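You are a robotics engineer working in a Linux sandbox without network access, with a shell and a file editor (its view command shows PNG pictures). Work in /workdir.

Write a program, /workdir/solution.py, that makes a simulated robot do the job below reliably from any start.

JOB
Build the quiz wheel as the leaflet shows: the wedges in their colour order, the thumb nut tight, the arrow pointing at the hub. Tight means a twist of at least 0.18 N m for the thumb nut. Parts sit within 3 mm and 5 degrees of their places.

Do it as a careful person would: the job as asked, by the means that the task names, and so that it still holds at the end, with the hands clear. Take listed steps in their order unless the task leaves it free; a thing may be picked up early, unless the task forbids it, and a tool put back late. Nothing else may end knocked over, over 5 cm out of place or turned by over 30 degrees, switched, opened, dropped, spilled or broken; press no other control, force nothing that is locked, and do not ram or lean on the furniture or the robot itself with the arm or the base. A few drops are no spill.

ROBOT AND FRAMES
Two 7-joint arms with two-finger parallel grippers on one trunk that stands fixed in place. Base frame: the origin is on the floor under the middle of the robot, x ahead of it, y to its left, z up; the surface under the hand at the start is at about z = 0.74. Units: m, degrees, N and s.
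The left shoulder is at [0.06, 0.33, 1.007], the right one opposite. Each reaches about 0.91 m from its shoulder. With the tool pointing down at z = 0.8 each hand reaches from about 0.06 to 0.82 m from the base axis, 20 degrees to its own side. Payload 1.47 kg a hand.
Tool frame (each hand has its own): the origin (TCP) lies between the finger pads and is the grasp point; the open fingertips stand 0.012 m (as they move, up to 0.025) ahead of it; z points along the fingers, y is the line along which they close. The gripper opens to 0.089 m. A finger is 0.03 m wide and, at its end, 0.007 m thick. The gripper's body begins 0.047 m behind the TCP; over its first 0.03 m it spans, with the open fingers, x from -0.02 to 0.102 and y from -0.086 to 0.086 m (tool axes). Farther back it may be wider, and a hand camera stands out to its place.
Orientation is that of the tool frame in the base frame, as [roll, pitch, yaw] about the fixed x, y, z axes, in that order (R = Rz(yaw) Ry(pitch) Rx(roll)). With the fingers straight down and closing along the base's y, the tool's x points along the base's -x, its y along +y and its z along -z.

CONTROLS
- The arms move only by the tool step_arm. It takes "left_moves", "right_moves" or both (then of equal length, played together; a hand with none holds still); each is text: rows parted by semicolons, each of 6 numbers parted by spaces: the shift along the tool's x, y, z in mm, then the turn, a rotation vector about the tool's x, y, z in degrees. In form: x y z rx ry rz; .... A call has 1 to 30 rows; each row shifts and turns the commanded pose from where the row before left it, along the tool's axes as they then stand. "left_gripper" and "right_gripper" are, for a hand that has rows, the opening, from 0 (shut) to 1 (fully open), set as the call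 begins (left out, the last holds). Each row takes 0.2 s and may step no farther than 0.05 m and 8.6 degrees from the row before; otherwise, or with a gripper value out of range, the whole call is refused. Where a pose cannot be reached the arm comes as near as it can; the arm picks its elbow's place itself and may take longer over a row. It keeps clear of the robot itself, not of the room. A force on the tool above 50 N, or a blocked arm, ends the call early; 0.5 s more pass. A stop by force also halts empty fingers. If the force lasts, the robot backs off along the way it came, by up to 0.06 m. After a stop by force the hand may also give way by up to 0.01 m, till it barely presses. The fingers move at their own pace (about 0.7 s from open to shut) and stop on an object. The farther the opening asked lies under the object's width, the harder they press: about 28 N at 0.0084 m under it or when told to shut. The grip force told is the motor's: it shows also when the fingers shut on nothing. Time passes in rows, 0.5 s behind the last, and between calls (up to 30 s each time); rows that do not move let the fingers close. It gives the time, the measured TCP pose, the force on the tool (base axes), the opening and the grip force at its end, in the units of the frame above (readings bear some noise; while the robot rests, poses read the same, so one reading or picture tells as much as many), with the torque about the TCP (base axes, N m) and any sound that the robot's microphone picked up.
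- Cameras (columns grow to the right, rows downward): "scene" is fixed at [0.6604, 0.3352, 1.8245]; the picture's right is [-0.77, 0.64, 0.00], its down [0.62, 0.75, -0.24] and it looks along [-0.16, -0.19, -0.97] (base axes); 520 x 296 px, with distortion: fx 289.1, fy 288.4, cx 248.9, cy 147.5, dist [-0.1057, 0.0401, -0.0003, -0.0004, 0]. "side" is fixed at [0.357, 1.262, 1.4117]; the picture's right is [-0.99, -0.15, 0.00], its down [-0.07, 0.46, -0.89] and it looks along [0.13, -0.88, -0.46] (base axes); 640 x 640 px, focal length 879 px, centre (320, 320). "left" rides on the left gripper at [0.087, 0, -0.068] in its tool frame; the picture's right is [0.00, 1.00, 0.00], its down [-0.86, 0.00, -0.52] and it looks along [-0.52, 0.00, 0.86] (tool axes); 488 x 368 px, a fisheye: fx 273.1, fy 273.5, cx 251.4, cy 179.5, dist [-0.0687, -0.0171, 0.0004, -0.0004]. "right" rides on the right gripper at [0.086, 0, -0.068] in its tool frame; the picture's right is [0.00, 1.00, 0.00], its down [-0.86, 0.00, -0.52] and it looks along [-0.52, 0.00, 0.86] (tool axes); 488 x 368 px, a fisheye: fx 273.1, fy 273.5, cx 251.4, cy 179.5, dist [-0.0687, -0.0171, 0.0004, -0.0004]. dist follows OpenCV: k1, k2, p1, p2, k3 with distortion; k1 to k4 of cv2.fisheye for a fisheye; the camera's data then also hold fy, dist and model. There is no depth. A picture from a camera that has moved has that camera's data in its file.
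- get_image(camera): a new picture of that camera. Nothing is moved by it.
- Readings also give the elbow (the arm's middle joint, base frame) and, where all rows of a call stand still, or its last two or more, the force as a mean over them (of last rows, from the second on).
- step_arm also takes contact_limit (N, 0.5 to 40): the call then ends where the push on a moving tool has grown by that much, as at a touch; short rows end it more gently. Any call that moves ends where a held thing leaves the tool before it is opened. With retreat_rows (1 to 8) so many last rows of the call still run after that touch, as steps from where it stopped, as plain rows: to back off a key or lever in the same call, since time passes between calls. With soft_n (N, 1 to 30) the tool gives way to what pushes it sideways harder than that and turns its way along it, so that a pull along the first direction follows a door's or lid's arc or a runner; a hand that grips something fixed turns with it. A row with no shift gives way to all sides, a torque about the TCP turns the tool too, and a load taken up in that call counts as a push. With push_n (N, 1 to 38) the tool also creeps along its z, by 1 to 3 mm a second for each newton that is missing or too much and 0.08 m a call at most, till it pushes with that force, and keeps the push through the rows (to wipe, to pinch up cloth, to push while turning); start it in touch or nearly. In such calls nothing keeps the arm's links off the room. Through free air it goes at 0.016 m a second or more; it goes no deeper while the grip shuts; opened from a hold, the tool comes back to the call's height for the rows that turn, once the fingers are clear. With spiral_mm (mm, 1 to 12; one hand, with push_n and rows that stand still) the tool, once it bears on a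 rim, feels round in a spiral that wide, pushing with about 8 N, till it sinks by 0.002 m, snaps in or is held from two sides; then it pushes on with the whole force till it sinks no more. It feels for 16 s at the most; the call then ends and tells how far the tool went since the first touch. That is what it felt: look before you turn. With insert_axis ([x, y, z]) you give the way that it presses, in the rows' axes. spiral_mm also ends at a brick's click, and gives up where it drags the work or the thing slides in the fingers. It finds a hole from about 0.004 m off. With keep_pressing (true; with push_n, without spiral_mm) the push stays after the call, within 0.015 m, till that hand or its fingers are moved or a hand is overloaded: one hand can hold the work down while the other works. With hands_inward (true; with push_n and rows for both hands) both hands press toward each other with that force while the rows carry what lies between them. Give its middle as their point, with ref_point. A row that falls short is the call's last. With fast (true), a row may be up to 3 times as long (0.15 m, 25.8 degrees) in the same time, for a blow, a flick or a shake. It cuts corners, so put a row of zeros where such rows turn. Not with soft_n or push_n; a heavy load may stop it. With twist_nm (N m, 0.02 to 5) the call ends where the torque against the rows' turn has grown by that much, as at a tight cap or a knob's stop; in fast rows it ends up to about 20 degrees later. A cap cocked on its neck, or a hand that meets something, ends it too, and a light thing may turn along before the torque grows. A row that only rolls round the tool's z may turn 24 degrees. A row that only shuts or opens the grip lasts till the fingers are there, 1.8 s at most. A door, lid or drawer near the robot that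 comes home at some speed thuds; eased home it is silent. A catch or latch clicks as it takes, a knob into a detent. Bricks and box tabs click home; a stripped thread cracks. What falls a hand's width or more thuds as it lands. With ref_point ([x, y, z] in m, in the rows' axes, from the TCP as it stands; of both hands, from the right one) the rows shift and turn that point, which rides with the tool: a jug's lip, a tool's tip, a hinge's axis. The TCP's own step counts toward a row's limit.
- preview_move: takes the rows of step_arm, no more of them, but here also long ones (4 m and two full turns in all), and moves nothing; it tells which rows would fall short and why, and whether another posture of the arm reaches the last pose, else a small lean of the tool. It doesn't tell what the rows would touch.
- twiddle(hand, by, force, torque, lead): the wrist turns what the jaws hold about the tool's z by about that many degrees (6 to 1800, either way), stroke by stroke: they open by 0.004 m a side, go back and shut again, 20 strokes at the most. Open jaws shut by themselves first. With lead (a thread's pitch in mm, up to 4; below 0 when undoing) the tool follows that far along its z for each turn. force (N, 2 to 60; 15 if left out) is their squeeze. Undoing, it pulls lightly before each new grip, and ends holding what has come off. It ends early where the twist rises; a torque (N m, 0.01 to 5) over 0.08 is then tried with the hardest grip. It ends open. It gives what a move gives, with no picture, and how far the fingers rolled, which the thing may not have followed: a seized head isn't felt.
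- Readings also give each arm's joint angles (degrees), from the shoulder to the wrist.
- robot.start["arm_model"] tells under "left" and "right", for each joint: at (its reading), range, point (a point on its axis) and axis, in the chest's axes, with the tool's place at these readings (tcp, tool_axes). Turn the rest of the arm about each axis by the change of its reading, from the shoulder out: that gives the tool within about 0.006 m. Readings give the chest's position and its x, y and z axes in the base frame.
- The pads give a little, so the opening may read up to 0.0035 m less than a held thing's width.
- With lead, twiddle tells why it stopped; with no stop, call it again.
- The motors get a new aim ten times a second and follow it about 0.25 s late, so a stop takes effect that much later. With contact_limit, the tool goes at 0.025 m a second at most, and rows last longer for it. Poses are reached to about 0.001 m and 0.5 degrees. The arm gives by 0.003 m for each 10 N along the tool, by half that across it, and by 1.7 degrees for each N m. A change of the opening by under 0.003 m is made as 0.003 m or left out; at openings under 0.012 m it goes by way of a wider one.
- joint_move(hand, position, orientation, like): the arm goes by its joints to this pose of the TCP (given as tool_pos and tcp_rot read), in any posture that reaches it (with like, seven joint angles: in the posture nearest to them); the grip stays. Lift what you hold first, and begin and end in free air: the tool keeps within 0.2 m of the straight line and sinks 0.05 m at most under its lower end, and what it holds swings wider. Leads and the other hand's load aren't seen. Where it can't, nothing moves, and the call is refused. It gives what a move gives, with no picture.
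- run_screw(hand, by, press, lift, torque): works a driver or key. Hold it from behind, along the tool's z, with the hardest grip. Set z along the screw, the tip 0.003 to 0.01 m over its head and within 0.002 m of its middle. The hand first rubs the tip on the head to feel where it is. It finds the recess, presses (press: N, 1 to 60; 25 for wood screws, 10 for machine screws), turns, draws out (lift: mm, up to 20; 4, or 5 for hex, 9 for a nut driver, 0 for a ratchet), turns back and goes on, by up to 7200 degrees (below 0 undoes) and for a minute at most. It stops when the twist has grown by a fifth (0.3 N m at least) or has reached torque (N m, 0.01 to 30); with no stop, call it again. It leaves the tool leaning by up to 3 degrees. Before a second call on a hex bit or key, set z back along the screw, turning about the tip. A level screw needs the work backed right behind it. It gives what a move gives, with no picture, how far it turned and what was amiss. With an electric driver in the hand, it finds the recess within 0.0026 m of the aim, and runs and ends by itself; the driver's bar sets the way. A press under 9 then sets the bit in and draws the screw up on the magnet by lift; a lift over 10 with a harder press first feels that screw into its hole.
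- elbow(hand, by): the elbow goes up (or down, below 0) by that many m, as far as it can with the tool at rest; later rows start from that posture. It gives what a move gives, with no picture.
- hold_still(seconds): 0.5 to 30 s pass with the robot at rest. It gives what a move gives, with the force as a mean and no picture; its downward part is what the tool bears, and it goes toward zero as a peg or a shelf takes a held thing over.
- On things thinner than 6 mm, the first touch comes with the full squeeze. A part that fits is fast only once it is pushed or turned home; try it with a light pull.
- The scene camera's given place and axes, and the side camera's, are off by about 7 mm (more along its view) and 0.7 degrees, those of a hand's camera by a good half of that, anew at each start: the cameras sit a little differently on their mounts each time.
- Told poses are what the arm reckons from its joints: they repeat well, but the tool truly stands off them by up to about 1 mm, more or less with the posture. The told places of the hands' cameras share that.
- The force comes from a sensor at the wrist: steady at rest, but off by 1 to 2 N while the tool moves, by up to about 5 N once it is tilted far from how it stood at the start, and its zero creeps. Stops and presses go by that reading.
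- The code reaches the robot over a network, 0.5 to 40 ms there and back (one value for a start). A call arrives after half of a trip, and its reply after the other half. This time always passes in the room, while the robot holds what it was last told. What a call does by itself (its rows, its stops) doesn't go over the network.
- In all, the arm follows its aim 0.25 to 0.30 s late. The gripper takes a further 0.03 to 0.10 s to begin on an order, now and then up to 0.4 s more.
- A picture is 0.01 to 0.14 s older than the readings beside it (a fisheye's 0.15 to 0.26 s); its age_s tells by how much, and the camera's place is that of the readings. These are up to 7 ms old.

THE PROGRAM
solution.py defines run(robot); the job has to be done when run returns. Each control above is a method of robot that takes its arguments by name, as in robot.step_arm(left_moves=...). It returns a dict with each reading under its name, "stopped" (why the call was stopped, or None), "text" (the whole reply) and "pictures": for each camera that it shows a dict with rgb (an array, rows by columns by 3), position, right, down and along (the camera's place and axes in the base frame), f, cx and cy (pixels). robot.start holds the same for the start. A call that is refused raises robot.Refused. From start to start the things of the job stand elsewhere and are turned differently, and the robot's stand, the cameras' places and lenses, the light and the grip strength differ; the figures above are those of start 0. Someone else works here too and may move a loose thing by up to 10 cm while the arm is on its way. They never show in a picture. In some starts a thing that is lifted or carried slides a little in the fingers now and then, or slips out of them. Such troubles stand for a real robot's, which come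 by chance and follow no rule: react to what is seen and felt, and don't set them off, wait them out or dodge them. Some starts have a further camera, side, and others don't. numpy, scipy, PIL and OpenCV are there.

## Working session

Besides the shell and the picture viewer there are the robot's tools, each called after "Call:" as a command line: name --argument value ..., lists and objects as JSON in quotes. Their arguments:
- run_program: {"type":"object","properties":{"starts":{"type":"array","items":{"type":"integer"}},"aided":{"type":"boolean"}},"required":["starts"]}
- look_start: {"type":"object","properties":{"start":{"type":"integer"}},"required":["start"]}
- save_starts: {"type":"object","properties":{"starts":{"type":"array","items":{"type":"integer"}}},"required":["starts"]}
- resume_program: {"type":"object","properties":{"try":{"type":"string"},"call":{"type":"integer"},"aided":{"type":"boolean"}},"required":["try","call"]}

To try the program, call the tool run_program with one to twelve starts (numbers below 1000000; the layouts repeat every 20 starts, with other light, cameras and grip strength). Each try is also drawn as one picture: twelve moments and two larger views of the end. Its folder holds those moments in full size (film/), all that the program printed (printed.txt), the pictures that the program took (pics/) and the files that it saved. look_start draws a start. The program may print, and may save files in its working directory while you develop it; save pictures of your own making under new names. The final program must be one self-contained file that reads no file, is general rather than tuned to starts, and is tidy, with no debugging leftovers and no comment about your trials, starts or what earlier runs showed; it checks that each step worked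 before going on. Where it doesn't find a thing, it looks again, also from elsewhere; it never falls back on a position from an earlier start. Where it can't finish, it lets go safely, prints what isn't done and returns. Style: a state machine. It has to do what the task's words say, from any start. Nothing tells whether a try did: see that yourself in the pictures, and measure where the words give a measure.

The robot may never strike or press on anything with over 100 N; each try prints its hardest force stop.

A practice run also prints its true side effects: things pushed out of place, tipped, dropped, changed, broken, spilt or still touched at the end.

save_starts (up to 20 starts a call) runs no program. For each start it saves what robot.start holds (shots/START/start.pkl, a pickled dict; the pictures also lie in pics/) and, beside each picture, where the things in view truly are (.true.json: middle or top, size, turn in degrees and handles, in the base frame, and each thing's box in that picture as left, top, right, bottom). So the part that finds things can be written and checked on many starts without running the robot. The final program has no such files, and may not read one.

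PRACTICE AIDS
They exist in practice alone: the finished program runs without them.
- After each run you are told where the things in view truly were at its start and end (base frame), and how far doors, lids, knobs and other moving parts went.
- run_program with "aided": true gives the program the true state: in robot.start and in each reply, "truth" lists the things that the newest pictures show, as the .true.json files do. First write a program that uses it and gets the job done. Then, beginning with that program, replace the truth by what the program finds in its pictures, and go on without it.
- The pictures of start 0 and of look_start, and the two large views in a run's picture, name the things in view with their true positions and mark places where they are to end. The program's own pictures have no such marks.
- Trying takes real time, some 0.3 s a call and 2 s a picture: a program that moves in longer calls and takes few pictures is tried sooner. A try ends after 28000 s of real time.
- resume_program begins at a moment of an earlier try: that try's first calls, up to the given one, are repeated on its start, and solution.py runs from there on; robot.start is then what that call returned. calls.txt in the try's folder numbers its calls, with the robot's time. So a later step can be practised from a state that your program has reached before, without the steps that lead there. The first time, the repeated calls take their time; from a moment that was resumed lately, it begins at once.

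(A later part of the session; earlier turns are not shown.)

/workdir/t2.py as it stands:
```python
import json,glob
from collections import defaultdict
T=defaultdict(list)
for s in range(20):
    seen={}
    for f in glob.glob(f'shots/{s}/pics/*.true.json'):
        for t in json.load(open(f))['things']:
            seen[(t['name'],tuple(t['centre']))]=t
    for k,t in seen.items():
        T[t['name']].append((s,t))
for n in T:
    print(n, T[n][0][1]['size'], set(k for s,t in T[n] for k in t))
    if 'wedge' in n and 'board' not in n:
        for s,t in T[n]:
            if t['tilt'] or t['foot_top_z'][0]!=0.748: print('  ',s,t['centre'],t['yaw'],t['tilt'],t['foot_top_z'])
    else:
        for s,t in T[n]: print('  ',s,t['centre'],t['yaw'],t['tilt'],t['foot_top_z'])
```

```bash
cd /workdir && cat src/f_find.py src/g_plan.py src/h_bench.py
```

```text
# ---------------------------------------------------------------- finding the parts

def balance_colours(view):
    """Set the camera's colour gains so that the table reads grey."""
    brightest, darkest = view.raw.max(2), view.raw.min(2)
    pale = view.raw[(brightest > 70) & (brightest < 250) & (darkest > 0.75 * brightest)]
    if len(pale) > 1000:
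        view.camera.gain = 1 / np.median(pale / pale.mean(1, keepdims=True), 0)
        view.maps.clear()


def level(shift, height, yaw):
    """The spread for fitting something that lies level."""
    return [shift, shift, height, 0.01, 0.01, yaw]


def loose(shift, degrees):
    """The spread for fitting something that may lean."""
    return [shift] * 3 + [degrees] * 3


def best_apart(fits, apart, count):
    """The likely fits that rest on so many edge points, best first, one to a place."""
    kept = []
    for fit in sorted(fits, key=lambda fit: -fit.support):
        if (fit.support > 0.5 and fit.count > count
                and all(flat_distance(fit.pose.p, other.pose.p) > apart for other in kept)):
            kept.append(fit)
    return kept


def match_outline(view, colour, outline, height, yaws, least):
    """Level poses at which an outline has the colour just inside it and none just outside."""
    cell = (view.pose.p[2] - height) / 90
    steps = np.arange(-120, 120) * cell
    points = view.on_plane(view.centre, height) + steps[None, :, None] * X + steps[:, None, None] * Y
    coarse = points[::4, ::4]
    seen = view.sees(coarse.reshape(-1, 3)).reshape(coarse.shape[:2])
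    chart = (view.sample(colour, view.project(points)) - 0.5) * np.kron(seen, np.ones((4, 4)))
    size = np.linalg.norm(outline, axis=1).max()
    half, scores = int(size / cell) + 5, []
    for yaw in yaws:
        mask = np.zeros((2 * half + 1,) * 2, np.uint8)
        corners = outline @ turn(Z, yaw)[:2, :2].T / cell + half
        cv2.fillPoly(mask, [np.round(corners * 16).astype(np.int32)], 1, shift=4)
        inside = (mask > 0) & (ndimage.distance_transform_edt(mask) < 3.5)
        outside = (mask == 0) & (ndimage.distance_transform_edt(1 - mask) < 3.5)
        stencil = inside / inside.sum() - outside / outside.sum()
        scores.append(cv2.filter2D(chart, -1, stencil, borderType=cv2.BORDER_CONSTANT))
    best, score, found = np.argmax(scores, 0), np.max(scores, 0), []
    while len(found) < 5 and score.max() > least:
        peak = np.unravel_index(np.argmax(score), score.shape)
        found.append(Pose(points[peak], turn(Z, yaws[best[peak]])))
        score[flat_distance(points, points[peak]) < 0.5 * size] = -1
    return found


def hole_contrast(view, spot, radius):
    """How much a spot on a level wooden face differs from the wood around it."""
    spots = spot + np.c_[np.vstack([[0, 0], circle(radius, 8)]), np.zeros(9)]
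    colours = view.sample("rgb", view.project(spots))
    around = np.median(colours[1:], 0)
    return view.sees(spots[:1])[0] * np.abs(colours[0] / (around + 1) - 1).max()


def find_base(view, table):
    """The base's pose, with the socket telling its ends apart; None if it is not in view."""
    middle = BASE_OUTLINE.mean(0)
    fits = []
    for guess in match_outline(view, "wood", BASE_OUTLINE - middle, table + BASE_HEIGHT,
                               range(-90, 90, 4), 0.45):
        for half_turn in (0, 180):
            pose = guess @ Pose(R=turn(Z, half_turn)) @ Pose(-np.r_[middle, 0])
            fit = fit_shape(BASE, pose, [view], level(0.01, 0.01, 5))
            socket = hole_contrast(view, fit.pose(SOCKET_DISTANCE * X), 0.014)
            if socket > 0.3 and fit.support > 0.7:
                fits.append(fit)
    return next((fit.pose for fit in best_apart(fits, 0.1, 110)), None)


def find_board(views, table):
    """The parts board's pose, with the arrow's holder telling its corners apart; or None."""
    best, best_score = None, 0.5
    for guess in match_outline(views[0], "wood", BOARD_OUTLINE, table + BOARD_HEIGHT,
                               range(-45, 45, 3), 0.3):
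        for quarter in range(0, 360, 90):
            fit = fit_shape(BOARD, guess @ Pose(R=turn(Z, quarter)), views, level(0.01, 0.001, 4))
            holder = fit_shape(HOLDER, fit.pose @ HOLDER_PLACE, views, level(0.002, 0.001, 2), (3, 2))
            hole = np.mean([hole_contrast(view, holder.pose.p, 0.011) for view in views])
            if fit.support > 0.5 and holder.support + hole > best_score:
                best, best_score = fit.pose, holder.support + hole
    return best


def find_dish(views, table):
    fits = [fit_shape(DISH, guess.shifted(-DISH_RIM * Z), views, [0.01, 0.01, 0.015, 4, 4, 0.01])
            for height in (0.02, 0.05)
            for guess in match_outline(views[0], "black", circle(0.1), table + height, [0], 0.5)]
    return best_apart(fits, 0.05, 100)


def find_wedges(views, table, colour):
    fits = []
    for height in (0.013, 0.05):
        for guess in match_outline(views[0], colour, wedge_outline(), table + height,
                                   range(0, 360, 10), 0.45):
            fits.append(fit_shape(WEDGES[colour], guess.shifted(-0.007 * Z), views,
                                  loose(0.01, 10), (10, 7, 5, 3, 2, 2)))
    return best_apart(fits, 0.035, 90)


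def blobs(view, mask, table, least, most):
    """The pixels of each patch in the mask that would cover between least and most m^2."""
    count, labels, stats, centres = cv2.connectedComponentsWithStats(mask.astype(np.uint8))
    pixel_size = np.linalg.norm(view.on_plane(centres[1:], table + 0.02) - view.pose.p,
                                axis=1) / view.focal[0]
    areas = stats[1:, cv2.CC_STAT_AREA] * pixel_size ** 2
    return [np.argwhere(labels == 1 + index)[:, ::-1]
            for index in np.flatnonzero((areas > least) & (areas < most))]


def pair_blobs(views, found, table, miss):
    """Blobs of two views whose middles lie on rays that meet just above the table."""
    eyes = np.array([view.pose.p for view in views])
    rays = [[view.rays(blob.mean(0)) for blob in some] for view, some in zip(views, found)]
    for (first, a), (second, b) in itertools.product(*map(zip, found, rays)):
        lengths = np.linalg.lstsq(np.c_[a, -b], eyes[1] - eyes[0], rcond=None)[0]
        ends = eyes + lengths[:, None] * [a, b]
        if np.linalg.norm(ends[0] - ends[1]) < miss and -0.01 < ends[0, 2] - table < 0.1:
            yield ends.mean(0), (first, second)


def find_rings(views, table, shape):
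    """Rings, level or leaning, found by their dark bores."""
    bore, found = shape.prisms[1], []
    area = np.pi * bore.offsets[0] ** 2
    for view in views:
        rgb = cv2.GaussianBlur(view.map("rgb"), (0, 0), 0.7)
        light = rgb.min(2) if shape.colour == "pale" else rgb.max(2)
        size = int(1.2 * bore.offsets[0] * view.focal[0] / (view.pose.p[2] - table - 0.04)) + 2
        kernel = cv2.getStructuringElement(cv2.MORPH_ELLIPSE, (2 * size + 1,) * 2)
        dark = light < 0.66 * cv2.morphologyEx(light, cv2.MORPH_CLOSE, kernel)
        found.append([])
        for blob in blobs(view, dark, table, 0.15 * area, 1.8 * area):
            spread = np.linalg.cholesky(np.cov(blob.T, bias=True) + 0.3 * np.eye(2))
            around = blob.mean(0) + circle(2.8, 16) @ spread.T
            if view.sample(shape.colour, around).mean() > 0.6:
                found[-1].append(blob)
    leans = [turn(along(360 * k / count), lean)
             for lean, count in ((0, 1), (25, 6), (48, 10)) for k in range(count)]
    fits = []
    for top, _ in pair_blobs(views, found, table, 0.003):
        for axes in leans:
            fits.append(fit_shape(shape, Pose(top - axes[:, 2] * bore.height, axes), views,
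                                  loose(0.004, 15), (5, 3, 2, 2)))
            if fits[-1].support > 0.93:
                break
    return best_apart(fits, 0.015, 50)


def find_arrow(views, table, others=()):
    """The arrow in any attitude, found by comparing its silhouette with the orange patches."""
    found = []
    for view in views:
        mask = view.map("orange") > 0.5
        for shape, pose in others:
            if shape.colour == "orange":
                hull = cv2.convexHull(view.project(shape.corners(pose)).astype(np.int32))
                mask &= cv2.fillConvexPoly(np.zeros(mask.shape, np.uint8), hull, 1) == 0
        found.append(blobs(view, mask, table, 0.0005, 0.004))
    grid = np.mgrid[-0.006:0.042:0.006, -0.012:0.013:0.006, 0.003:0.074:0.008].reshape(3, -1).T
    body = grid[np.max([solid.depth(grid) for solid in ARROW.solids], 0) > -0.0005]
    middle = body.mean(0)
    attitudes = Rotation.random(2500, random_state=0).as_matrix()
    guesses = [pose @ Pose(-0.022 * Z, turn(Z, yaw))
               for shape, pose in others if shape is HOLDER for yaw in range(0, 360, 90)]
    for centre, patches in pair_blobs(views, found, table, 0.015):
        cost = np.zeros(len(attitudes))
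        for view, patch in zip(views, patches):
            shadow = view.project(centre + (body - middle) @ attitudes.transpose(0, 2, 1))
            shadow += patch.mean(0) - shadow.mean(1, keepdims=True)
            cost += cKDTree(patch).query(shadow)[0].mean(1)
            for pixel in patch[::len(patch) // 30 + 1]:
                cost += np.linalg.norm(shadow - pixel, axis=2).min(1) / 30
        guesses += [Pose(centre - axes @ middle, axes) for axes in attitudes[np.argsort(cost)[:10]]]
    fits = [fit_shape(ARROW, guess, views, loose(0.03, 25), (12, 9, 6, 4, 3, 2, 2), others)
            for guess in guesses]
    return best_apart(fits, 0.1, 80)


# ---------------------------------------------------------------- choosing a grip

@functools.lru_cache(maxsize=None)
def hand_shape(width, opening):
    """The room that a hand sweeps as its fingers close from opening to width."""
    inner, outer, tip = width / 2, opening / 2, finger_tip(width)
    fingers = [(0.012, 0.007, 0.0, 0.003), (0.015, 0.008, 0.003, 0.019), (0.017, 0.016, 0.019, 0.048)]
    prisms = [Prism(rectangle(-x, x, *sorted((side * inner, side * (outer + thick)))),
                    tip - back, tip - front, step=0.005)
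              for x, thick, front, back in fingers for side in (-1, 1)]
    body = [(rectangle(-0.020, 0.020, -outer - 0.04, outer + 0.04), -0.077, tip - 0.048),
            (rectangle(0.020, 0.108, -0.025, 0.025), -0.16, -0.047),
            (rectangle(-0.048, 0.048, -0.06, 0.06), -0.25, -0.077)]
    return Shape(prisms + [Prism(*block, step=0.015) for block in body], None, None)


def clearance(shape, pose, other, other_pose):
    """Roughly the least distance between two shapes; negative where they overlap."""
    least = 0.03
    for a, b, relation in ((shape, other, other_pose.inverse() @ pose),
                           (other, shape, pose.inverse() @ other_pose)):
        points = relation(a.cloud)
        for solid in b.solids:
            low, high = solid.corners.min(0) - 0.03, solid.corners.max(0) + 0.03
            near = points[((points > low) & (points < high)).all(1)]
            if len(near):
                least = min(least, -solid.depth(near).max())
    return least


def crowding(hand, tool, obstacles):
    """A cost for how near the hand comes to the obstacles; inf if it would touch one."""
    cost = 0.0
    for shape, pose in obstacles:
        gap = clearance(hand, tool, shape, pose)
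        if gap < 0.0004:
            return np.inf
        cost += 1.5 * ramp(gap, 0.005, 0.0) ** 2
    return cost


def strain(arm, tool):
    """A cost for leaning the hand, and for turning it near the last joint's limit."""
    return (angle_between(tool.R[:, 2], -Z) / 30) ** 2 + (arm.roll(tool) / 130) ** 4


def cheapest(options, further_cost, patience=80):
    """The best of (cost, option) pairs and its cost, after adding a cost that is slow to find."""
    best, least = None, np.inf
    for cost, option in sorted(options, key=lambda pair: pair[0]):
        patience -= best is not None
        if cost >= least or patience < 0:
            break
        total = cost + further_cost(option)
        if total < least:
            best, least = option, total
    return best, least


class Grip:
    """A way to take a part: the fingertips' pose in the part's frame, and the widths."""

    def __init__(self, tips, width, slack, cost, kind="round"):
        self.tool = tips @ Pose(-finger_tip(width) * Z)
        self.width, self.opening, self.kind = width, width + 2 * slack, kind
        self.cost = cost + (0.007 - slack) * 200

    @property
    def hand(self):
        return hand_shape(self.width, self.opening)


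def round_grips(width, height, pitches=(0,), yaws=range(0, 360, 15)):
    """Grips across something round, with the fingertips' lowest corner at that height."""
    grips = []
    for yaw, pitch, slack in itertools.product(yaws, pitches, (0.007, 0.0035)):
        axes = hand_axes(yaw, pitch)
        aside = 0.005 * np.sign(pitch) * along(yaw)
        lift = 0.008 * np.sin(np.radians(abs(pitch)))
        grips.append(Grip(Pose(aside + (height + lift) * Z, axes), width, slack,
                          (pitch / 18) ** 2 + 0.5 * (pitch != 0)))
    return grips


def head_grips():
    """Grips on the two parallel flanks of the arrow's head."""
    middle = np.array([-0.001, 0, HEAD_BOTTOM + 0.006])
    return [Grip(Pose(middle, hand_axes(yaw, pitch)) @ Pose(0.012 * Z), 0.028, slack,
                 (pitch / 40) ** 2, "head")
            for yaw in (0, 180) for pitch in range(-40, 41, 10) for slack in (0.007, 0.0035)]


def post_grips():
    """Grips across the arrow's post, which leave the head free for the other hand."""
    grips = []
    for side, roll, pitch, flip, height, depth, slack in itertools.product(
            range(0, 360, 90), (-20, -10, 0, 10, 20), (-15, 0, 15, 30), (0, 180),
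            (0.012, 0.021, 0.030), (0.006, 0.003), (0.007, 0.0035)):
        axes = turn(Z, side + roll) @ turn(Y, 90 - pitch) @ turn(Z, flip)
        cost = (roll / 16) ** 2 + (pitch / 40) ** 2 + abs(height - 0.021) * 40 + (0.006 - depth) * 300
        grips.append(Grip(Pose(height * Z, axes) @ Pose(depth * Z), 0.012, slack, cost, "post"))
    return grips


# ---------------------------------------------------------------- what is on the table

class Part:
    """A kind of part: its shape, its finder, the support that a close look has to give it,
    and the ways to grip it."""

    def __init__(self, name, shape, find, sure, grips):
        self.name, self.shape, self.find, self.sure, self.grips = name, shape, find, sure, grips


class Held:
    """The part in a hand, with its pose in the tool frame."""

    def __init__(self, part, grip):
        self.part, self.grip, self.pose = part, grip, grip.tool.inverse()


class Bench:
    """What is known about the table. Each arm keeps its own pose of the base, as the two
    reckon their places a little differently; assembled parts are kept relative to it."""

    SLAB = Shape([Prism(rectangle(-1, 1, -1, 1), -0.3, 0, step=9)], None, None)

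    def __init__(self):
        self.table, self.board = 0.74, None
        self.bases, self.loose, self.built = {}, {}, []

    @property
    def middle(self):
        """The point of the table under the middle of the base."""
        return next(iter(self.bases.values()))(np.r_[BASE_OUTLINE.mean(0), -BASE_HEIGHT])

    def assembly(self, arm):
        return [(part.shape, self.bases[arm] @ pose) for part, pose in self.built]

    def holder(self):
        return [(HOLDER, self.board @ HOLDER_PLACE)] if self.board else []

    def lying(self, skip=None):
        return [(part.shape, pose) for part, poses in self.loose.items()
                for pose in poses if pose is not skip]

    def obstacles(self, arm, skip=None):
        """All that a hand must not touch; the leaflet leans back just behind the base."""
        leaflet = Pose(self.middle + 0.17 * X, turn(Y, -59))
        things = [(self.SLAB, Pose(self.table * Z)), (LEAFLET, leaflet), (BASE, self.bases[arm])]
        if self.board:
            things += [(BOARD, self.board), (PEGS, self.board)] + self.holder()
        return things + self.assembly(arm) + self.lying(skip)

    def is_built(self, arm, part, pose):
        return any(other is part and np.linalg.norm(self.bases[arm](place.p) - pose.p) < 0.015
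                   for other, place in self.built)


def catalogue(bench):
    """The parts by name."""
    def rings(shape):
        return lambda views: find_rings(views, bench.table, shape)

    def wedges(colour):
        return lambda views: find_wedges(views, bench.table, colour)

    def arrow(views):
        return find_arrow(views, bench.table,
                          bench.holder() + [thing for thing in bench.lying() if thing[0] is NUT])

    knob_grips = round_grips(0.013, WEDGE_HEIGHT + 0.0025, yaws=range(-60, 61, 15))
    parts = [Part("collar", COLLAR, rings(COLLAR), 0.65, round_grips(0.030, 0.002, (0, -12, 12, -24, 24))),
             Part("dish", DISH, lambda views: find_dish(views, bench.table), 0.7, round_grips(0.040, 0.012)),
             Part("disc", DISC, rings(DISC), 0.55, round_grips(0.046, 0.0016, (0, -12, 12))),
             Part("nut", NUT, rings(NUT), 0.75, round_grips(0.0315, 0.005)),
             Part("arrow", ARROW, arrow, 0.8, head_grips() + post_grips())]
    parts += [Part(f"{colour} wedge", WEDGES[colour], wedges(colour), 0.8, knob_grips)
              for colour in WEDGES]
    return {part.name: part for part in parts}
```

```bash
cd /workdir && cat src/i_skills.py src/j_job.py dev_hook.py dev_run.py lib.py data.py t11.py
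```

```text
# ---------------------------------------------------------------- looking, taking and putting

NEAR, FAR = 0.19, 0.36      # camera distances for a close look and for an overview
HEADROOM = 0.10             # above the table, a hand and its load are clear of everything


class Worker:
    """The things that the robot can do at the bench."""

    def __init__(self, robot):
        self.rig = Rig(robot)
        self.left, self.right = Arm(self.rig, "left"), Arm(self.rig, "right")
        self.bench = Bench()
        self.parts = catalogue(self.bench)
        self.held = {self.left: None, self.right: None}

    def other(self, arm):
        return self.right if arm is self.left else self.left

    @staticmethod
    def rest_pose(arm):
        place = np.array([0.35, 0.44 * arm.side, 1.0])
        return Pose(place, hand_axes(arm.bearing(place)))

    def travel(self, arm, goal, opening=None):
        """Rise clear of all that is on the table, go across, and come down to goal."""
        points = hand_shape(0.012, 0.06).corners(Pose())
        if self.held[arm]:
            points = np.vstack([points, self.held[arm].part.shape.corners(self.held[arm].pose)])
        ends = [pose.shifted(Z * max(0, self.bench.table + HEADROOM - pose(points)[:, 2].min()))
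                for pose in (arm.aim, goal)]
        arm.go(*ends, goal, opening=opening)
        self.check_hold(arm)

    def rest(self, arm):
        if arm.aim.gap(self.rest_pose(arm))[0] > 0.02:
            self.travel(arm, self.rest_pose(arm))

    def arm_for(self, point):
        """The arm on that side of the table, with the other one out of its way."""
        arm = self.left if point[1] > 0 else self.right
        self.rest(self.other(arm))
        return arm

    def look_from(self, arm, spot, distance, roll=0.0, lean=20.0):
        self.travel(arm, arm.vantage(spot, distance, roll, lean), FULL_OPENING)
        return arm.look()

    def look_twice(self, arm, spot, distance, roll=0.0):
        """Two views of a spot, from places side by side."""
        aside = along(arm.bearing(spot) + roll + 90) * (0.03 + 0.1 * distance)
        return [self.look_from(arm, spot + side * aside, distance, roll) for side in (-1, 1)]

    def learn_base(self, arm):
        """Find the base, and learn the camera's mount from several views of it."""
        bench = self.bench
        for x, y in ((0.48, 0.0), (0.40, 0.15), (0.40, -0.15), (0.60, 0.15), (0.60, -0.15)):
            view = self.look_from(arm, np.array([x, y, bench.table]), FAR)
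            balance_colours(view)
            base = find_base(view, bench.table)
            if base:
                break
        else:
            raise Setback("the base is nowhere in view")
        middle = base(np.r_[BASE_OUTLINE.mean(0), 0])
        views = [view] + [self.look_from(arm, middle, 0.26, roll * arm.side, lean)
                          for roll, lean in ((-110, -5), (0, 0), (60, 40), (110, 0))]
        base, support = calibrate(arm.camera, views, BASE, base)
        if support < 0.8:
            raise Setback("the views of the base do not agree")
        bench.bases[arm], bench.table = base, base.p[2] - BASE_HEIGHT

    def in_sight(self, arm):
        """What may hide other things from this hand's camera."""
        held = self.held[arm]
        return self.bench.assembly(arm) + ([(held.part.shape, arm.tool @ held.pose)] if held else [])

    def follow_base(self, arm, view):
        """Bring the base's pose up to date from a view that shows enough of it."""
        bases = self.bench.bases
        fit = fit_shape(BASE, bases[arm], [view], level(0.005, 0.0001, 3), others=self.in_sight(arm))
        if fit.count > 50 and fit.support > 0.6:
            move = fit.pose @ bases[arm].inverse()
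            self.bench.bases = {each: move @ pose for each, pose in bases.items()}
        elif fit.count > 80:
            raise Setback("the base is not where it was")

    def note_parts(self, arm, views, parts):
        """Enter where two views show these parts, and strike them where they no longer do."""
        for part in parts:
            found = [fit.pose for fit in part.find(views)
                     if not self.bench.is_built(arm, part, fit.pose)]
            unseen = [pose for pose in self.bench.loose.get(part, [])
                      if not all(view.sees(pose.p[None], 40)[0] for view in views)
                      and all(flat_distance(pose.p, new.p) > 0.03 for new in found)]
            self.bench.loose[part] = found + unseen

    def overlook(self, spot, parts):
        arm = self.arm_for(spot)
        views = self.look_twice(arm, spot, FAR)
        if arm is self.right:
            self.bench.board = find_board(views, self.bench.table) or self.bench.board
        self.note_parts(arm, views, parts)

    def search_spots(self, side):
        """Places to look over, beginning beside the base on the given side."""
        middle = self.bench.middle
        offsets = [(0, 0.28), (-0.12, 0.12), (-0.12, 0.44), (0.08, 0.44), (0.08, 0.1), (0, -0.2)]
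        return [np.array([max(middle[0] + dx, 0.37), middle[1] + side * dy, middle[2]])
                for dx, dy in offsets]

    def look_closely(self, part, hint):
        """The arm for a part near the hint, and the part's pose; None if it is not there."""
        for roll in (0, 70):
            arm = self.arm_for(hint.p)
            spot = part.shape.corners(hint).mean(0)
            views = self.look_twice(arm, spot, NEAR + 0.07 * (part.shape is DISH), roll * arm.side)
            fits = [fit for fit in part.find(views) if not self.bench.is_built(arm, part, fit.pose)]
            if not fits:
                continue
            fit = min(fits, key=lambda fit: flat_distance(fit.pose.p, hint.p) - 0.2 * fit.support)
            if fit.support > part.sure and flat_distance(fit.pose.p, hint.p) < 0.04:
                return arm, fit.pose
            hint = fit.pose
        return None

    def locate(self, part):
        """Look closely where the part was seen; failing that, search the table for it."""
        loose = self.bench.loose.setdefault(part, [])
        for spot in [None] + self.search_spots(1 if "wedge" in part.name else -1):
            if spot is not None:
                self.overlook(spot, [part])
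                loose = self.bench.loose[part]
            while loose:
                found = self.look_closely(part, loose.pop(0))
                if found:
                    loose[:] = [pose for pose in loose if flat_distance(pose.p, found[1].p) > 0.03]
                    loose.insert(0, found[1])
                    return found
        raise Setback(f"the {part.name} is nowhere in view")

    def placing(self, arm, grip, in_hand, places):
        """The easiest of the part's possible places, given relative to the base, and its cost."""
        base, back = self.bench.bases[arm], in_hand.inverse()
        obstacles = self.bench.obstacles(arm)[:2]

        def further(place):
            tool = base @ place @ back
            reach = all(arm.posture(pose) is not None for pose in (tool, tool.shifted(0.06 * Z)))
            return crowding(grip.hand, tool, obstacles) if reach else np.inf

        return cheapest([(strain(arm, base @ place @ back), place) for place in places], further, 0)

    def plan_grip(self, arm, part, pose, sequel):
        """The best grip on a part; sequel(grip) is the cost of what follows with that grip."""
        obstacles = self.bench.obstacles(arm, skip=pose)

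        def further(grip):
            tool = pose @ grip.tool
            cost = crowding(grip.hand, tool, obstacles)
            if cost == np.inf or any(arm.posture(tool.shifted(rise * Z)) is None for rise in (0, 0.1)):
                return np.inf
            return cost + sequel(grip)

        grip, _ = cheapest([(grip.cost + strain(arm, pose @ grip.tool), grip) for grip in part.grips
                            if (pose.R @ grip.tool.R)[2, 2] < -0.5], further)
        if grip is None:
            raise Setback(f"there is no way to grip the {part.name} as it lies")
        return grip

    def take(self, arm, part, pose, sequel):
        """Grip a part that was just seen, after a last look from just above it."""
        grip = self.plan_grip(arm, part, pose, sequel)
        self.travel(arm, pose @ grip.tool @ Pose(-0.035 * Z), grip.opening)
        fit = fit_shape(part.shape, pose, [arm.look()], [0.002, 0.002, 0.0005, 1, 1, 3], (5, 3, 2, 2),
                        self.bench.holder())
        if fit.count > 25 and fit.support < 0.45:
            raise Setback(f"the {part.name} is not where it was")
        tool = fit.pose @ grip.tool
        arm.go(tool @ Pose(-0.022 * Z))
        if arm.feel(tool, 5, step=0.003) and arm.tool.gap(tool)[0] > 0.003:
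            raise Setback(f"something is in the fingers' way at the {part.name}")
        self.close_on(arm, part, grip, fit.pose)
        self.bench.loose[part].remove(pose)

    def close_on(self, arm, part, grip, pose):
        arm.set_opening(0)
        if not -0.0045 < arm.width - grip.width < 0.003:
            arm.set_opening(grip.opening)
            raise Setback(f"the fingers missed the {part.name}")
        self.held[arm] = held = Held(part, grip)
        off = (arm.tool.inverse() @ pose).p - held.pose.p
        held.pose = held.pose.shifted(off * [1, 0, 1])

    def check_hold(self, arm):
        held = self.held[arm]
        if held and arm.width < held.grip.width - 0.006:
            self.held[arm] = None
            raise Setback(f"the {held.part.name} slipped out of the fingers")

    def measure_held(self, arm, view):
        """See how the part really sits in the fingers."""
        held = self.held[arm]
        self.check_hold(arm)
        fit = fit_shape(held.part.shape, view.tool @ held.pose, [view], [0.004, 0.001, 0.003, 2, 8, 5],
                        (14, 10, 7, 5, 3, 2, 2), axes=view.tool.R)
        if fit.support > 0.5:
            held.pose = view.tool.inverse() @ fit.pose
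        return fit.support > 0.5

    def tool_for(self, arm, place, rise=0.0):
        """The tool pose that holds the part so far above a place on the base."""
        return (self.bench.bases[arm] @ place).shifted(rise * Z) @ self.held[arm].pose.inverse()

    def held_place(self, arm):
        return self.bench.bases[arm].inverse() @ arm.tool @ self.held[arm].pose

    def hover(self, arm, place, rise):
        """Carry the part over its place, and look at both."""
        self.travel(arm, self.tool_for(arm, place, rise))
        view = arm.look()
        self.measure_held(arm, view)
        self.follow_base(arm, view)
        return view

    def press_down(self, arm, force, **options):
        arm.step([STILL] * 2, push_n=force, insert_axis=(arm.aim.R.T @ -Z).tolist(), **options)
        arm.resync()
        self.check_hold(arm)

    def insert(self, arm, places, entry, force=10):
        """Lower the held part to one of its places, feeling for the hole where it meets a rim."""
        held = self.held[arm]
        for _ in range(3):
            place, _ = self.placing(arm, held.grip, held.pose, places)
            if place is None:
                raise Setback(f"the place for the {held.part.name} is out of reach")
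            self.hover(arm, place, entry + 0.015)
            arm.settle(self.tool_for(arm, place, entry + 0.004))
            arm.feel(self.tool_for(arm, place, -0.004), 5, step=0.002)
            for _ in range(2):
                self.check_hold(arm)
                if self.held_place(arm).p[2] > place.p[2] + 0.002:
                    self.press_down(arm, force, spiral_mm=5)
            if self.held_place(arm).p[2] < place.p[2] + 0.002:
                return place
        raise Setback(f"the {held.part.name} does not go home")

    def let_go(self, arm):
        arm.set_opening(self.held[arm].grip.opening)
        self.held[arm] = None
        arm.go(arm.aim @ Pose(-0.02 * Z))


# ---------------------------------------------------------------- the job

def on_axle(height):
    """The places of a round part on the axle, at every turn."""
    return [Pose(height * Z, turn(Z, yaw)) for yaw in range(0, 360, 20)]


def slot(degrees):
    """The place of a wedge in the dish."""
    return Pose(R=turn(Z, degrees)) @ Pose([KNOB_RADIUS + 0.0002, 0, COLLAR_HEIGHT + DISH_FLOOR])


class Job(Worker):
    """The leaflet's steps as the states of a machine."""

    def survey(self):
        for arm in (self.left, self.right):
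            arm.swing_to(self.rest_pose(arm))
        for arm in (self.left, self.right):
            self.rest(self.other(arm))
            self.learn_base(arm)
            self.overlook(self.search_spots(arm.side)[0],
                          [part for part in self.parts.values()
                           if ("wedge" in part.name) == (arm is self.left)])

    def fetch(self, part, places):
        """Find a part and take it so that it can go to one of these places."""
        arm, pose = self.locate(part)
        self.take(arm, part, pose,
                  lambda grip: self.placing(arm, grip, grip.tool.inverse(), places)[1])
        return arm

    def mount(self, name, height):
        part = self.parts[name]
        arm = self.fetch(part, on_axle(height))
        place = self.insert(arm, on_axle(height), STUD_HEIGHT - height)
        self.let_go(arm)
        self.bench.built.append((part, place))
        view = self.look_from(arm, self.bench.bases[arm].p, 0.24)
        self.follow_base(arm, view)
        return arm, view

    def wedge_angles(self):
        return [place.yaw for part, place in self.bench.built if "wedge" in part.name]

    def follow_wedges(self, arm, view):
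        """Bring the laid wedges up to date; the dish may have turned with them."""
        base, built = self.bench.bases[arm], self.bench.built
        things, seen = self.in_sight(arm), {}
        for i, (part, place) in enumerate(built):
            if "wedge" in part.name:
                fit = fit_shape(part.shape, base @ place, [view], [0.003, 0.003, 0.0005, 0.5, 0.5, 4],
                                others=things[2:i] + things[i + 1:])
                if fit.count > 25 and fit.support > 0.6:
                    seen[i] = base.inverse() @ fit.pose
        turned = [wrap(heading(place.p) - heading(built[i][1].p)) for i, place in seen.items()]
        spun = Pose(R=turn(Z, np.median(turned) if turned else 0))
        for i, (part, place) in enumerate(built):
            if "wedge" in part.name:
                built[i] = (part, seen.get(i, spun @ place))

    def next_slot(self):
        """Share the free arc evenly among the wedges that are still to come."""
        laid = [heading(place.p) for part, place in self.bench.built if "wedge" in part.name]
        if not laid:
            return slot(45)
        free = (laid[0] - laid[-1] - 1) % 360 + 1
        return slot(laid[-1] + free / (9 - len(laid)))

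    def wedge(self):
        part = self.parts[f"{WEDGE_ORDER[len(self.wedge_angles())]} wedge"]
        arm = self.fetch(part, [self.next_slot()])
        for _ in range(4):
            self.follow_wedges(arm, self.hover(arm, self.next_slot(), 0.02))
            place = self.next_slot()
            arm.settle(self.tool_for(arm, place, WEDGE_HEIGHT + 0.002))
            arm.feel(self.tool_for(arm, place, -0.004), 4, step=0.0012)
            self.check_hold(arm)
            if self.held_place(arm).p[2] < place.p[2] + 0.002:
                break
        else:
            raise Setback(f"the {part.name} does not go into the dish")
        self.bench.built.append((part, self.held_place(arm)))
        self.let_go(arm)
        return arm


import pickle as _pk, time as _time, traceback as _tb
np.set_printoptions(precision=2,suppress=True,linewidth=200)
_LOG=[]; _TAG=['']; _TXT=[]; _N=[0]
def _say(*a): _TXT.append(' '.join(str(x) for x in a))
def _mm(p): return np.round(np.array(p)*1000,1)
def _ps(p): return '%s yaw %.1f tilt %.1f'%(_mm(p.p),p.yaw,p.tilt) if p is not None else None
def _dev_look(self):
    self.rig.call("hold_still", seconds=0.5)
    r=self.rig.robot.get_image(camera=self.hand); _N[0]+=1
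    _LOG.append((_TAG[0],self.hand,r,{k:v for k,v in self.rig.reading.items() if k not in('text','truth')},self.camera.error.copy(),self.camera.gain.copy()))
    v=View(r["pictures"][self.hand], self.camera, self.tool, self.width); v.index=len(_LOG)-1
    _say('   look #%d'%v.index,self.hand)
    return v
Arm.look=_dev_look
_call=Rig.call
def _dev_call(self,control,**a):
    s=_call(self,control,**a); _N[0]+=1; r=self.reading
    special=s or control not in('step_arm','hold_still') or any(k in a for k in('push_n','contact_limit','twist_nm'))
    if special:
        h=a.get('hand') or ('left' if 'left_moves' in a else 'right')
        _say('   call',_N[0],control,h,{k:v for k,v in a.items() if not k.endswith('moves') and k not in('insert_axis','like','position','orientation','hand')},'->',s,_mm(r[h+'_tool_pos']),'F',r[h+'_force'],'T',r[h+'_ft_torque'],'w',r[h+'_grip_width'],'t',r['time_s'])
        extra=[l for l in r['text'].split('\n') if l and not l.startswith(('left_','right_','chest','time_s','truth','stopped'))]
        if extra and (control=='twiddle' or 'push_n' in a or s): _say('      text:',' / '.join(extra)[:400])
    return s
Rig.call=_dev_call
_fit=fit_shape
_SH={id(BASE):'base',id(COLLAR):'collar',id(DISC):'disc',id(NUT):'nut',id(DISH):'dish',id(ARROW):'arrow',**{id(v):k for k,v in WEDGES.items()}}
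_FITS=[]
def fit_shape(shape,guess,views,*a,**k):
    f=_fit(shape,guess,views,*a,**k)
    import sys as _s
    who=_s._getframe(1).f_code.co_name
    if not who.startswith(('find_','<')):
        d=guess.inverse()@f.pose
        _say('   fit',who,_SH.get(id(shape)),'sup %.2f n%d'%(f.support,f.count),'moved',_mm(f.pose.p-guess.p),np.degrees(spin_of(f.pose.R@guess.R.T)).round(1))
        _FITS.append((who,_SH.get(id(shape)),[v.index for v in views],guess.p,guess.R,f.pose.p,f.pose.R))
    return f
def _wrap(cls,name,show=None):
    f=getattr(cls,name)
    def g(self,*a,**k):
        t=_time.process_time(); _TAG[0]=name
        try: r=f(self,*a,**k)
        except Setback as e: _say(' ',name,'SETBACK',e); raise
        _say(' ',name,'call',_N[0],'cpu %.1f'%(_time.process_time()-t),show(self,r,*a) if show else '')
        return r
    setattr(cls,name,g)
_wrap(Worker,'learn_base',lambda s,r,a:(a.hand,_ps(s.bench.bases[a])))
_wrap(Worker,'overlook',lambda s,r,*a:(_ps(s.bench.board),{p.name:[_mm(x.p).round() for x in v] for p,v in s.bench.loose.items()}))
_wrap(Worker,'look_closely',lambda s,r,p,*a:(p.name,r and _ps(r[1])))
_wrap(Worker,'plan_grip',lambda s,g,a,p,pose,q:(g.kind,'cost %.1f lean %.0f roll %.0f open %.0f'%(g.cost,180-(pose@g.tool).tilt,a.roll(pose@g.tool),g.opening*1000)))
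_wrap(Worker,'close_on',lambda s,r,a,p,g,*x:(p.name,a.width,_mm(s.held[a].pose.p-g.tool.inverse().p)))
_lg=Worker.let_go
def _let_go(self,arm,*a):
    _say('  let_go',self.held[arm].part.name,_ps(self.held_place(arm)),'F',arm.read('force'),'call',_N[0]); _lg(self,arm,*a)
Worker.let_go=_let_go
def _dump():
    _pk.dump(_LOG,open('log.pkl','wb')); _pk.dump(_FITS,open('fits.pkl','wb')); open('trace.txt','w').write('\n'.join(_TXT)+'\n')


def run(robot):
    j=Job(robot)
    try:
        j.survey()
        j.mount('collar',0.0)
        j.mount('dish',COLLAR_HEIGHT)
        for i in range(8): a=j.wedge()
        j.follow_wedges(a,j.look_from(a,j.bench.bases[a].p,0.22))
        j.mount('disc',SHOULDER_HEIGHT)
    except Exception as e:
        _say(_tb.format_exc()); print(repr(e))
    finally:
        _dump()
import pickle, json, glob, os
for f in sorted(glob.glob('/workdir/src/[a-g]_*.py')): exec(compile(open(f).read(),f,'exec'))
np.set_printoptions(precision=2,suppress=True,linewidth=170)
def rpose(r,h): return Pose(r[h+'_tool_pos'],Rotation.from_euler('xyz',r[h+'_tcp_rot'],degrees=True).as_matrix())
def white(v):
    im=v.raw; mx=im.max(2); mn=im.min(2); m=(mx>90)&(mx<250)&(mn>0.75*mx)
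    return 1/np.median(im[m]/im[m].mean(1,keepdims=True),0)
def loadlog(run):
    L=pickle.load(open(run+'/log.pkl','rb')); cams={'left':Camera(),'right':Camera()}; V=[]; T={}
    for tag,h,r,rr,*more in L:
        v=View(r['pictures'][h],cams[h],rpose(rr,h),rr[h+'_grip_width']); v.tag=tag; v.h=h; v.more=more; v.truth=r.get("truth",[])
        if not hasattr(cams[h],'set'): cams[h].gain=white(v); cams[h].set=1
        V.append(v)
        for t in r.get('truth',[]): T.setdefault(t['name'],{})[tuple(t['centre'])]=t
    return V,cams,{k:list(v.values()) for k,v in T.items()}
def draw(v,things,z=2,box=None,reach=3,others=()):
    im=cv2.resize(v.raw[:,:,::-1].astype(np.uint8),None,fx=z,fy=z,interpolation=cv2.INTER_CUBIC); P=[]
    for shape,pose in things:
        pts,px,n=shape.contour(pose,v,others)
        if not len(pts): continue
        o,w=find_edges(v,shape,px,n,reach); P.append(px)
        for a,b,c in zip(px,px+o[:,None]*n,w):
            f=lambda q:tuple(int(round(x)) for x in ((q+0.5)*z-0.5)*8)
            cv2.circle(im,f(a),6,(0,255,0) if c>0.5 else (0,0,255),-1,cv2.LINE_AA,3)
            if c>0.5: cv2.line(im,f(a),f(b),(255,0,255),1,cv2.LINE_AA,3)
    if box:
        c=(np.vstack(P).min(0)+np.vstack(P).max(0))/2 if P else v.centre
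        im=cv2.getRectSubPix(im,(box*z,box*z),tuple(float(round(x)) for x in c*z))
    return im
def sheet(ims,n,name='v/a.png'):
    ims=list(ims)
    while len(ims)%n: ims.append(ims[0]*0)
    cv2.imwrite(name,np.vstack([np.hstack(ims[i:i+n]) for i in range(0,len(ims),n)]))
def fitdims(make,d0,poses,views,spread,dsp,reaches=(8,5,3,3,2,2,2),bias=0.05):
    "joint fit of dims (mm) and poses; make(d,i)"
    from scipy.spatial import cKDTree
    nd=len(d0); n=len(poses); x=np.r_[np.zeros(6*n),np.array(d0)/1000,0]; prior=x.copy()
    sp=np.r_[list(np.r_[spread[:3],np.radians(spread[3:])])*n,np.ones(nd)*dsp/1000,bias]
    for reach in reaches:
        M=[];D=[]
        for i,g in enumerate(poses):
            sh=make(x[6*n:-1],i); ms=match_edges(sh,g.nudged(x[6*i:6*i+6]),views,reach,())
            allp=lambda s:np.vstack([np.c_[p.points,p.faces+100*k] for k,p in enumerate(s.prisms)])
            A=allp(sh); tg=np.vstack([p.tangents for p in sh.prisms]); J=[]
            for e in np.eye(nd):
                B=allp(make(x[6*n:-1]+e*1e-5,i)); dd=B[cKDTree(B).query(A)[1],:3]-A[:,:3]; J.append((dd-tg*(dd*tg).sum(1)[:,None])/1e-5)
            J=np.stack(J,2); tr=cKDTree(A[:,:3])
            M+=[(i,m,J[tr.query(m[1])[1]]) for m in ms]
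        dc=x[6*n:-1].copy()
        res=lambda v:np.concatenate([((m[0].project(poses[i].nudged(v[6*i:6*i+6])(m[1]+J@(v[6*n:-1]-dc)))-m[2])*m[3]).sum(1)+v[-1] for i,m,J in M])
        w=np.concatenate([m[4] for i,m,J in M]); x=solve(res,w,x,prior,sp,reach/2)
    r=res(x); print('dims',x[6*n:-1]*1000,'bias',round(x[-1],2),'sup',(w*(abs(r)<1)).mean().round(2),'mad',np.median(abs(r)).round(2))
    return x[6*n:-1],[g.nudged(x[6*i:6*i+6]) for i,g in enumerate(poses)]
import os
os.environ['OPENBLAS_NUM_THREADS']='1'
exec(open('/workdir/lib.py').read())
import time,sys
RUNS={int(r.split('start')[1]):r for r in sorted(glob.glob('/workdir/runs/00[78]_start*'))}
def load(s,recal=False):
    run=RUNS[s]; V,cams,T=loadlog(run); f=run+'/cal.pkl'
    if recal or not os.path.exists(f):
        out={}
        for h in ('right','left'):
            vs=[v for v in V if v.h==h]; balance_colours(vs[0])
            t=time.time(); b=find_base(vs[0],0.74); t1=time.time()-t
            if b is None: print(s,h,'no base in mid'); b=find_base(vs[1],0.74)
            b,sup=calibrate(cams[h],vs[:5],BASE,b)
            tr=T['quiz wheel base'][0]
            print(s,h,'sup %.2f'%sup,(b([.015,0,0])-[*tr['centre'][:2],0.762])*1000,'yaw %.2f'%wrap(b.yaw-tr['yaw']-90),cams[h].error*1000,cams[h].gain,'%.1f %.1f'%(t1,time.time()-t))
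            out[h]=(cams[h].error,cams[h].gain,b.p,b.R)
        pickle.dump(out,open(f,'wb'))
    out=pickle.load(open(f,'rb'))
    for h in out: cams[h].error,cams[h].gain=out[h][:2]
    return V,T,Pose(*out['right'][2:])
def tagged(V,tag,h=None): return [v for v in V if v.tag==tag and h in (None,v.h)]
exec(open('data.py').read())
W={s:{k:Pose(*v) if isinstance(v,tuple) else v for k,v in w.items()} for s,w in pickle.load(open('world.pkl','rb')).items()}
SH={'bearing collar':COLLAR,'hub disc':DISC,'thumb nut':NUT,'wheel dish':DISH,'arrow pointer':ARROW}
G={'bearing collar':round_grips(.03,.002,(0,-12,12,-24,24)),'hub disc':round_grips(.046,.0016,(0,-12,12)),'thumb nut':round_grips(.0315,.005),'wheel dish':round_grips(.04,.014),'arrow pointer':head_grips()+post_grips()}
TABLE=Shape([Prism(rectangle(-1,2,-2,2),-.2,0,step=9)],None,None)
for s,w in W.items():
    class R: start=pickle.load(open(f'shots/{s}/start.pkl','rb'))
    arm=Arm(Rig(R),'right'); order=['bearing collar','wheel dish','hub disc','thumb nut','arrow pointer']
    for i,n in enumerate(order):
        obs=[(TABLE,Pose(w['table']*Z)),(BOARD,w['board']),(PEGS,w['board']),(HOLDER,w['board']@HOLDER_PLACE),(BASE,w['base'])]+[(SH[k],w[k]) for k in order[i+1:]]
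        t=time.time(); p=w[n]
        opts=[(g.cost+strain(arm,p@g.tool),g) for g in G[n] if (p.R@g.tool.R[:,2])[2]<-0.55]
        def fc(g):
            c=crowding(g.hand,p@g.tool,obs)
            return c if c<np.inf and arm.posture(p@g.tool) is not None else np.inf
        g,c=cheapest(opts,fc)
        if g is None: print(s,n,'NONE'); continue
        T=p@g.tool
        if c>1.2 or 'arrow' in n: print(s,n,'tilt %.0f'%p.tilt,g.kind,'cost %.1f (%.1f) lean %.0f roll %.0f open %.0f'%(c,g.cost,180-T.tilt,arm.roll(T),(g.opening-g.width)*1000),'cam.z %.2f appr'%g.tool.R[2,0],g.tool.R[:,2],g.tool([0,0,finger_tip(g.width)])*1000,'%.1fs'%(time.time()-t))
```

```bash
cd /workdir && cut -c1-260 runs/010_start6/trace.txt | grep -v "look #"; ls runs/010_start6; python3 t2.py | head -60
```

```text
   call 1 joint_move left {} ->  [349.7 439.3 999.7] F [0.2, 0.0, -0.1] T [0.0, 0.03, 0.0] w 0.0888 t 4.2
   call 2 joint_move right {} ->  [ 349.9 -439.8 1000.1] F [-0.2, 0.0, -0.1] T [0.0, -0.02, 0.01] w 0.0888 t 7.9
  learn_base call 17 cpu 2.5 ('left', '[485.9  -1.6 761.3] yaw -2.7 tilt 0.0')
  overlook call 23 cpu 16.5 (None, {'green wedge': [array([394., 293., 747.])], 'red wedge': [array([506., 430., 747.]), array([356., 208., 749.])], 'yellow wedge': [array([583., 180., 747.]), array([485., 188., 750.])], 'blue wedge': [array([492., 288., 748.]
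  learn_base call 39 cpu 2.2 ('right', '[488.3  -3.1 762. ] yaw -3.0 tilt 0.0')
  overlook call 45 cpu 5.7 ('[ 510.1 -292.9  751.9] yaw 0.1 tilt 0.0', {'green wedge': [array([394., 293., 747.])], 'red wedge': [array([506., 430., 747.]), array([356., 208., 749.])], 'yellow wedge': [array([583., 180., 747.]), array([485., 188., 750.])], 'bl
  overlook call 51 cpu 3.1 ('[ 510.2 -292.9  752. ] yaw 0.2 tilt 0.0', {'green wedge': [array([394., 293., 747.])], 'red wedge': [array([506., 430., 747.]), array([356., 208., 749.])], 'yellow wedge': [array([583., 180., 747.]), array([485., 188., 750.])], 'bl
  overlook call 57 cpu 4.3 ('[ 510.7 -293.2  752.6] yaw 0.1 tilt 0.0', {'green wedge': [array([394., 293., 747.])], 'red wedge': [array([506., 430., 747.]), array([356., 208., 749.])], 'yellow wedge': [array([583., 180., 747.]), array([485., 188., 750.])], 'bl
  look_closely call 63 cpu 1.4 ('collar', '[ 400.8 -136.9  748.5] yaw -5.3 tilt 37.7')
  plan_grip SETBACK there is no way to grip the collar as it lies
Traceback (most recent call last):
  File "solution.py", line 1475, in run
    j.mount('collar',0.0)
    ~~~~~~~^^^^^^^^^^^^^^
  File "solution.py", line 1359, in mount
    arm = self.fetch(part, on_axle(height))
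  File "solution.py", line 1353, in fetch
    self.take(arm, part, pose,
    ~~~~~~~~~^^^^^^^^^^^^^^^^^
  File "solution.py", line 1243, in take
    grip = self.plan_grip(arm, part, pose, sequel)
  File "solution.py", line 1453, in g
    try: r=f(self,*a,**k)
           ~^^^^^^^^^^^^^
  File "solution.py", line 1238, in plan_grip
    raise Setback(f"there is no way to grip the {part.name} as it lies")
<run_path>.Setback: there is no way to grip the collar as it lies

calls.txt
film
film.png
fits.pkl
log.pkl
pics
printed.txt
solution.py
trace.txt
quiz wheel base [0.17, 0.26, 0.084] {'tilt', 'centre', 'size', 'name', 'box', 'foot_top_z', 'yaw'}
   0 [0.564, 0.043, 0.782] -88.0 0 [0.74, 0.823]
   1 [0.458, 0.106, 0.782] -90.0 0 [0.74, 0.823]
   2 [0.529, -0.085, 0.782] -94.0 0 [0.74, 0.823]
   3 [0.516, -0.058, 0.782] -91.0 0 [0.74, 0.823]
   4 [0.57, -0.005, 0.782] -87.0 0 [0.74, 0.823]
   5 [0.477, -0.014, 0.782] -95.0 0 [0.74, 0.823]
   6 [0.503, -0.003, 0.782] -93.0 0 [0.74, 0.823]
   7 [0.539, 0.005, 0.782] -87.0 0 [0.74, 0.823]
   8 [0.587, 0.067, 0.782] -87.0 0 [0.74, 0.823]
   9 [0.497, -0.066, 0.782] -93.0 0 [0.74, 0.823]
   10 [0.435, 0.031, 0.782] -90.0 0 [0.74, 0.823]
   11 [0.571, -0.001, 0.782] -85.0 0 [0.74, 0.823]
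   12 [0.376, -0.06, 0.782] -85.0 0 [0.74, 0.823]
   13 [0.415, 0.048, 0.782] -90.0 0 [0.74, 0.823]
   14 [0.51, 0.048, 0.782] -88.0 0 [0.74, 0.823]
   15 [0.562, 0.001, 0.782] -92.0 0 [0.74, 0.823]
   16 [0.379, 0.08, 0.782] -94.0 0 [0.74, 0.823]
   17 [0.545, 0.048, 0.782] 99.0 0 [0.74, 0.823]
   18 [0.436, 0.04, 0.782] -90.0 0 [0.74, 0.823]
   19 [0.415, -0.052, 0.782] -90.0 0 [0.74, 0.823]
bearing collar [0.03, 0.03, 0.012] {'tilt', 'centre', 'size', 'name', 'box', 'foot_top_z', 'yaw'}
   0 [0.557, -0.099, 0.758] -115.0 0 [0.752, 0.764]
   1 [0.454, -0.03, 0.754] 118.0 45 [0.737, 0.772]
   2 [0.538, -0.241, 0.758] 85.0 0 [0.752, 0.764]
   3 [0.509, -0.185, 0.754] -99.0 45 [0.739, 0.77]
   4 [0.531, -0.151, 0.758] -130.0 0 [0.752, 0.764]
   5 [0.304, -0.186, 0.754] 162.0 43 [0.737, 0.771]
   6 [0.4, -0.132, 0.753] 66.0 38 [0.737, 0.77]
   7 [0.398, -0.155, 0.754] -87.0 45 [0.739, 0.77]
   8 [0.569, -0.096, 0.758] 134.0 0 [0.752, 0.764]
   9 [0.418, -0.213, 0.758] 128.0 0 [0.752, 0.764]
   10 [0.321, -0.109, 0.758] -87.0 0 [0.752, 0.764]
   11 [0.458, -0.143, 0.754] 130.0 42 [0.737, 0.77]
   12 [0.271, -0.217, 0.758] -139.0 0 [0.752, 0.764]
   13 [0.304, -0.109, 0.758] -116.0 0 [0.752, 0.764]
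   14 [0.558, -0.086, 0.758] -170.0 0 [0.752, 0.764]
   15 [0.403, -0.175, 0.754] 156.0 43 [0.737, 0.771]
   16 [0.423, -0.058, 0.758] 83.0 0 [0.752, 0.764]
   17 [0.528, -0.1, 0.758] -24.0 0 [0.752, 0.764]
   18 [0.492, -0.083, 0.754] -145.0 43 [0.735, 0.773]
   19 [0.26, -0.235, 0.758] -119.0 0 [0.752, 0.764]
wheel dish [0.2, 0.2, 0.03] {'tilt', 'centre', 'size', 'name', 'box', 'foot_top_z', 'yaw'}
   0 [0.62, -0.241, 0.767] 89.0 0 [0.752, 0.782]
   1 [0.488, -0.186, 0.767] 95.0 0 [0.752, 0.782]
   2 [0.543, -0.38, 0.767] 94.0 0 [0.752, 0.782]
   3 [0.595, -0.348, 0.767] 87.0 0 [0.752, 0.782]
   4 [0.65, -0.292, 0.767] 90.0 0 [0.752, 0.782]
   5 [0.503, -0.284, 0.767] 92.0 0 [0.752, 0.782]
   6 [0.55, -0.292, 0.767] 90.0 0 [0.752, 0.782]
   7 [0.599, -0.281, 0.767] 92.0 0 [0.752, 0.782]
   8 [0.65, -0.242, 0.767] 90.0 0 [0.752, 0.782]
   9 [0.548, -0.349, 0.767] 92.0 0 [0.752, 0.782]
   10 [0.45, -0.251, 0.767] 88.0 0 [0.752, 0.782]
   11 [0.65, -0.292, 0.767] 90.0 0 [0.752, 0.782]
   12 [0.453, -0.345, 0.767] 87.0 0 [0.752, 0.782]
   13 [0.459, -0.245, 0.767] 88.0 0 [0.752, 0.782]
   14 [0.541, -0.222, 0.767] 95.0 0 [0.752, 0.782]
   15 [0.6, -0.292, 0.767] 90.0 0 [0.752, 0.782]
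   16 [0.45, -0.192, 0.767] 90.0 0 [0.752, 0.782]Exception ignored on flushing sys.stdout:
BrokenPipeError: [Errno 32] Broken pipe
```

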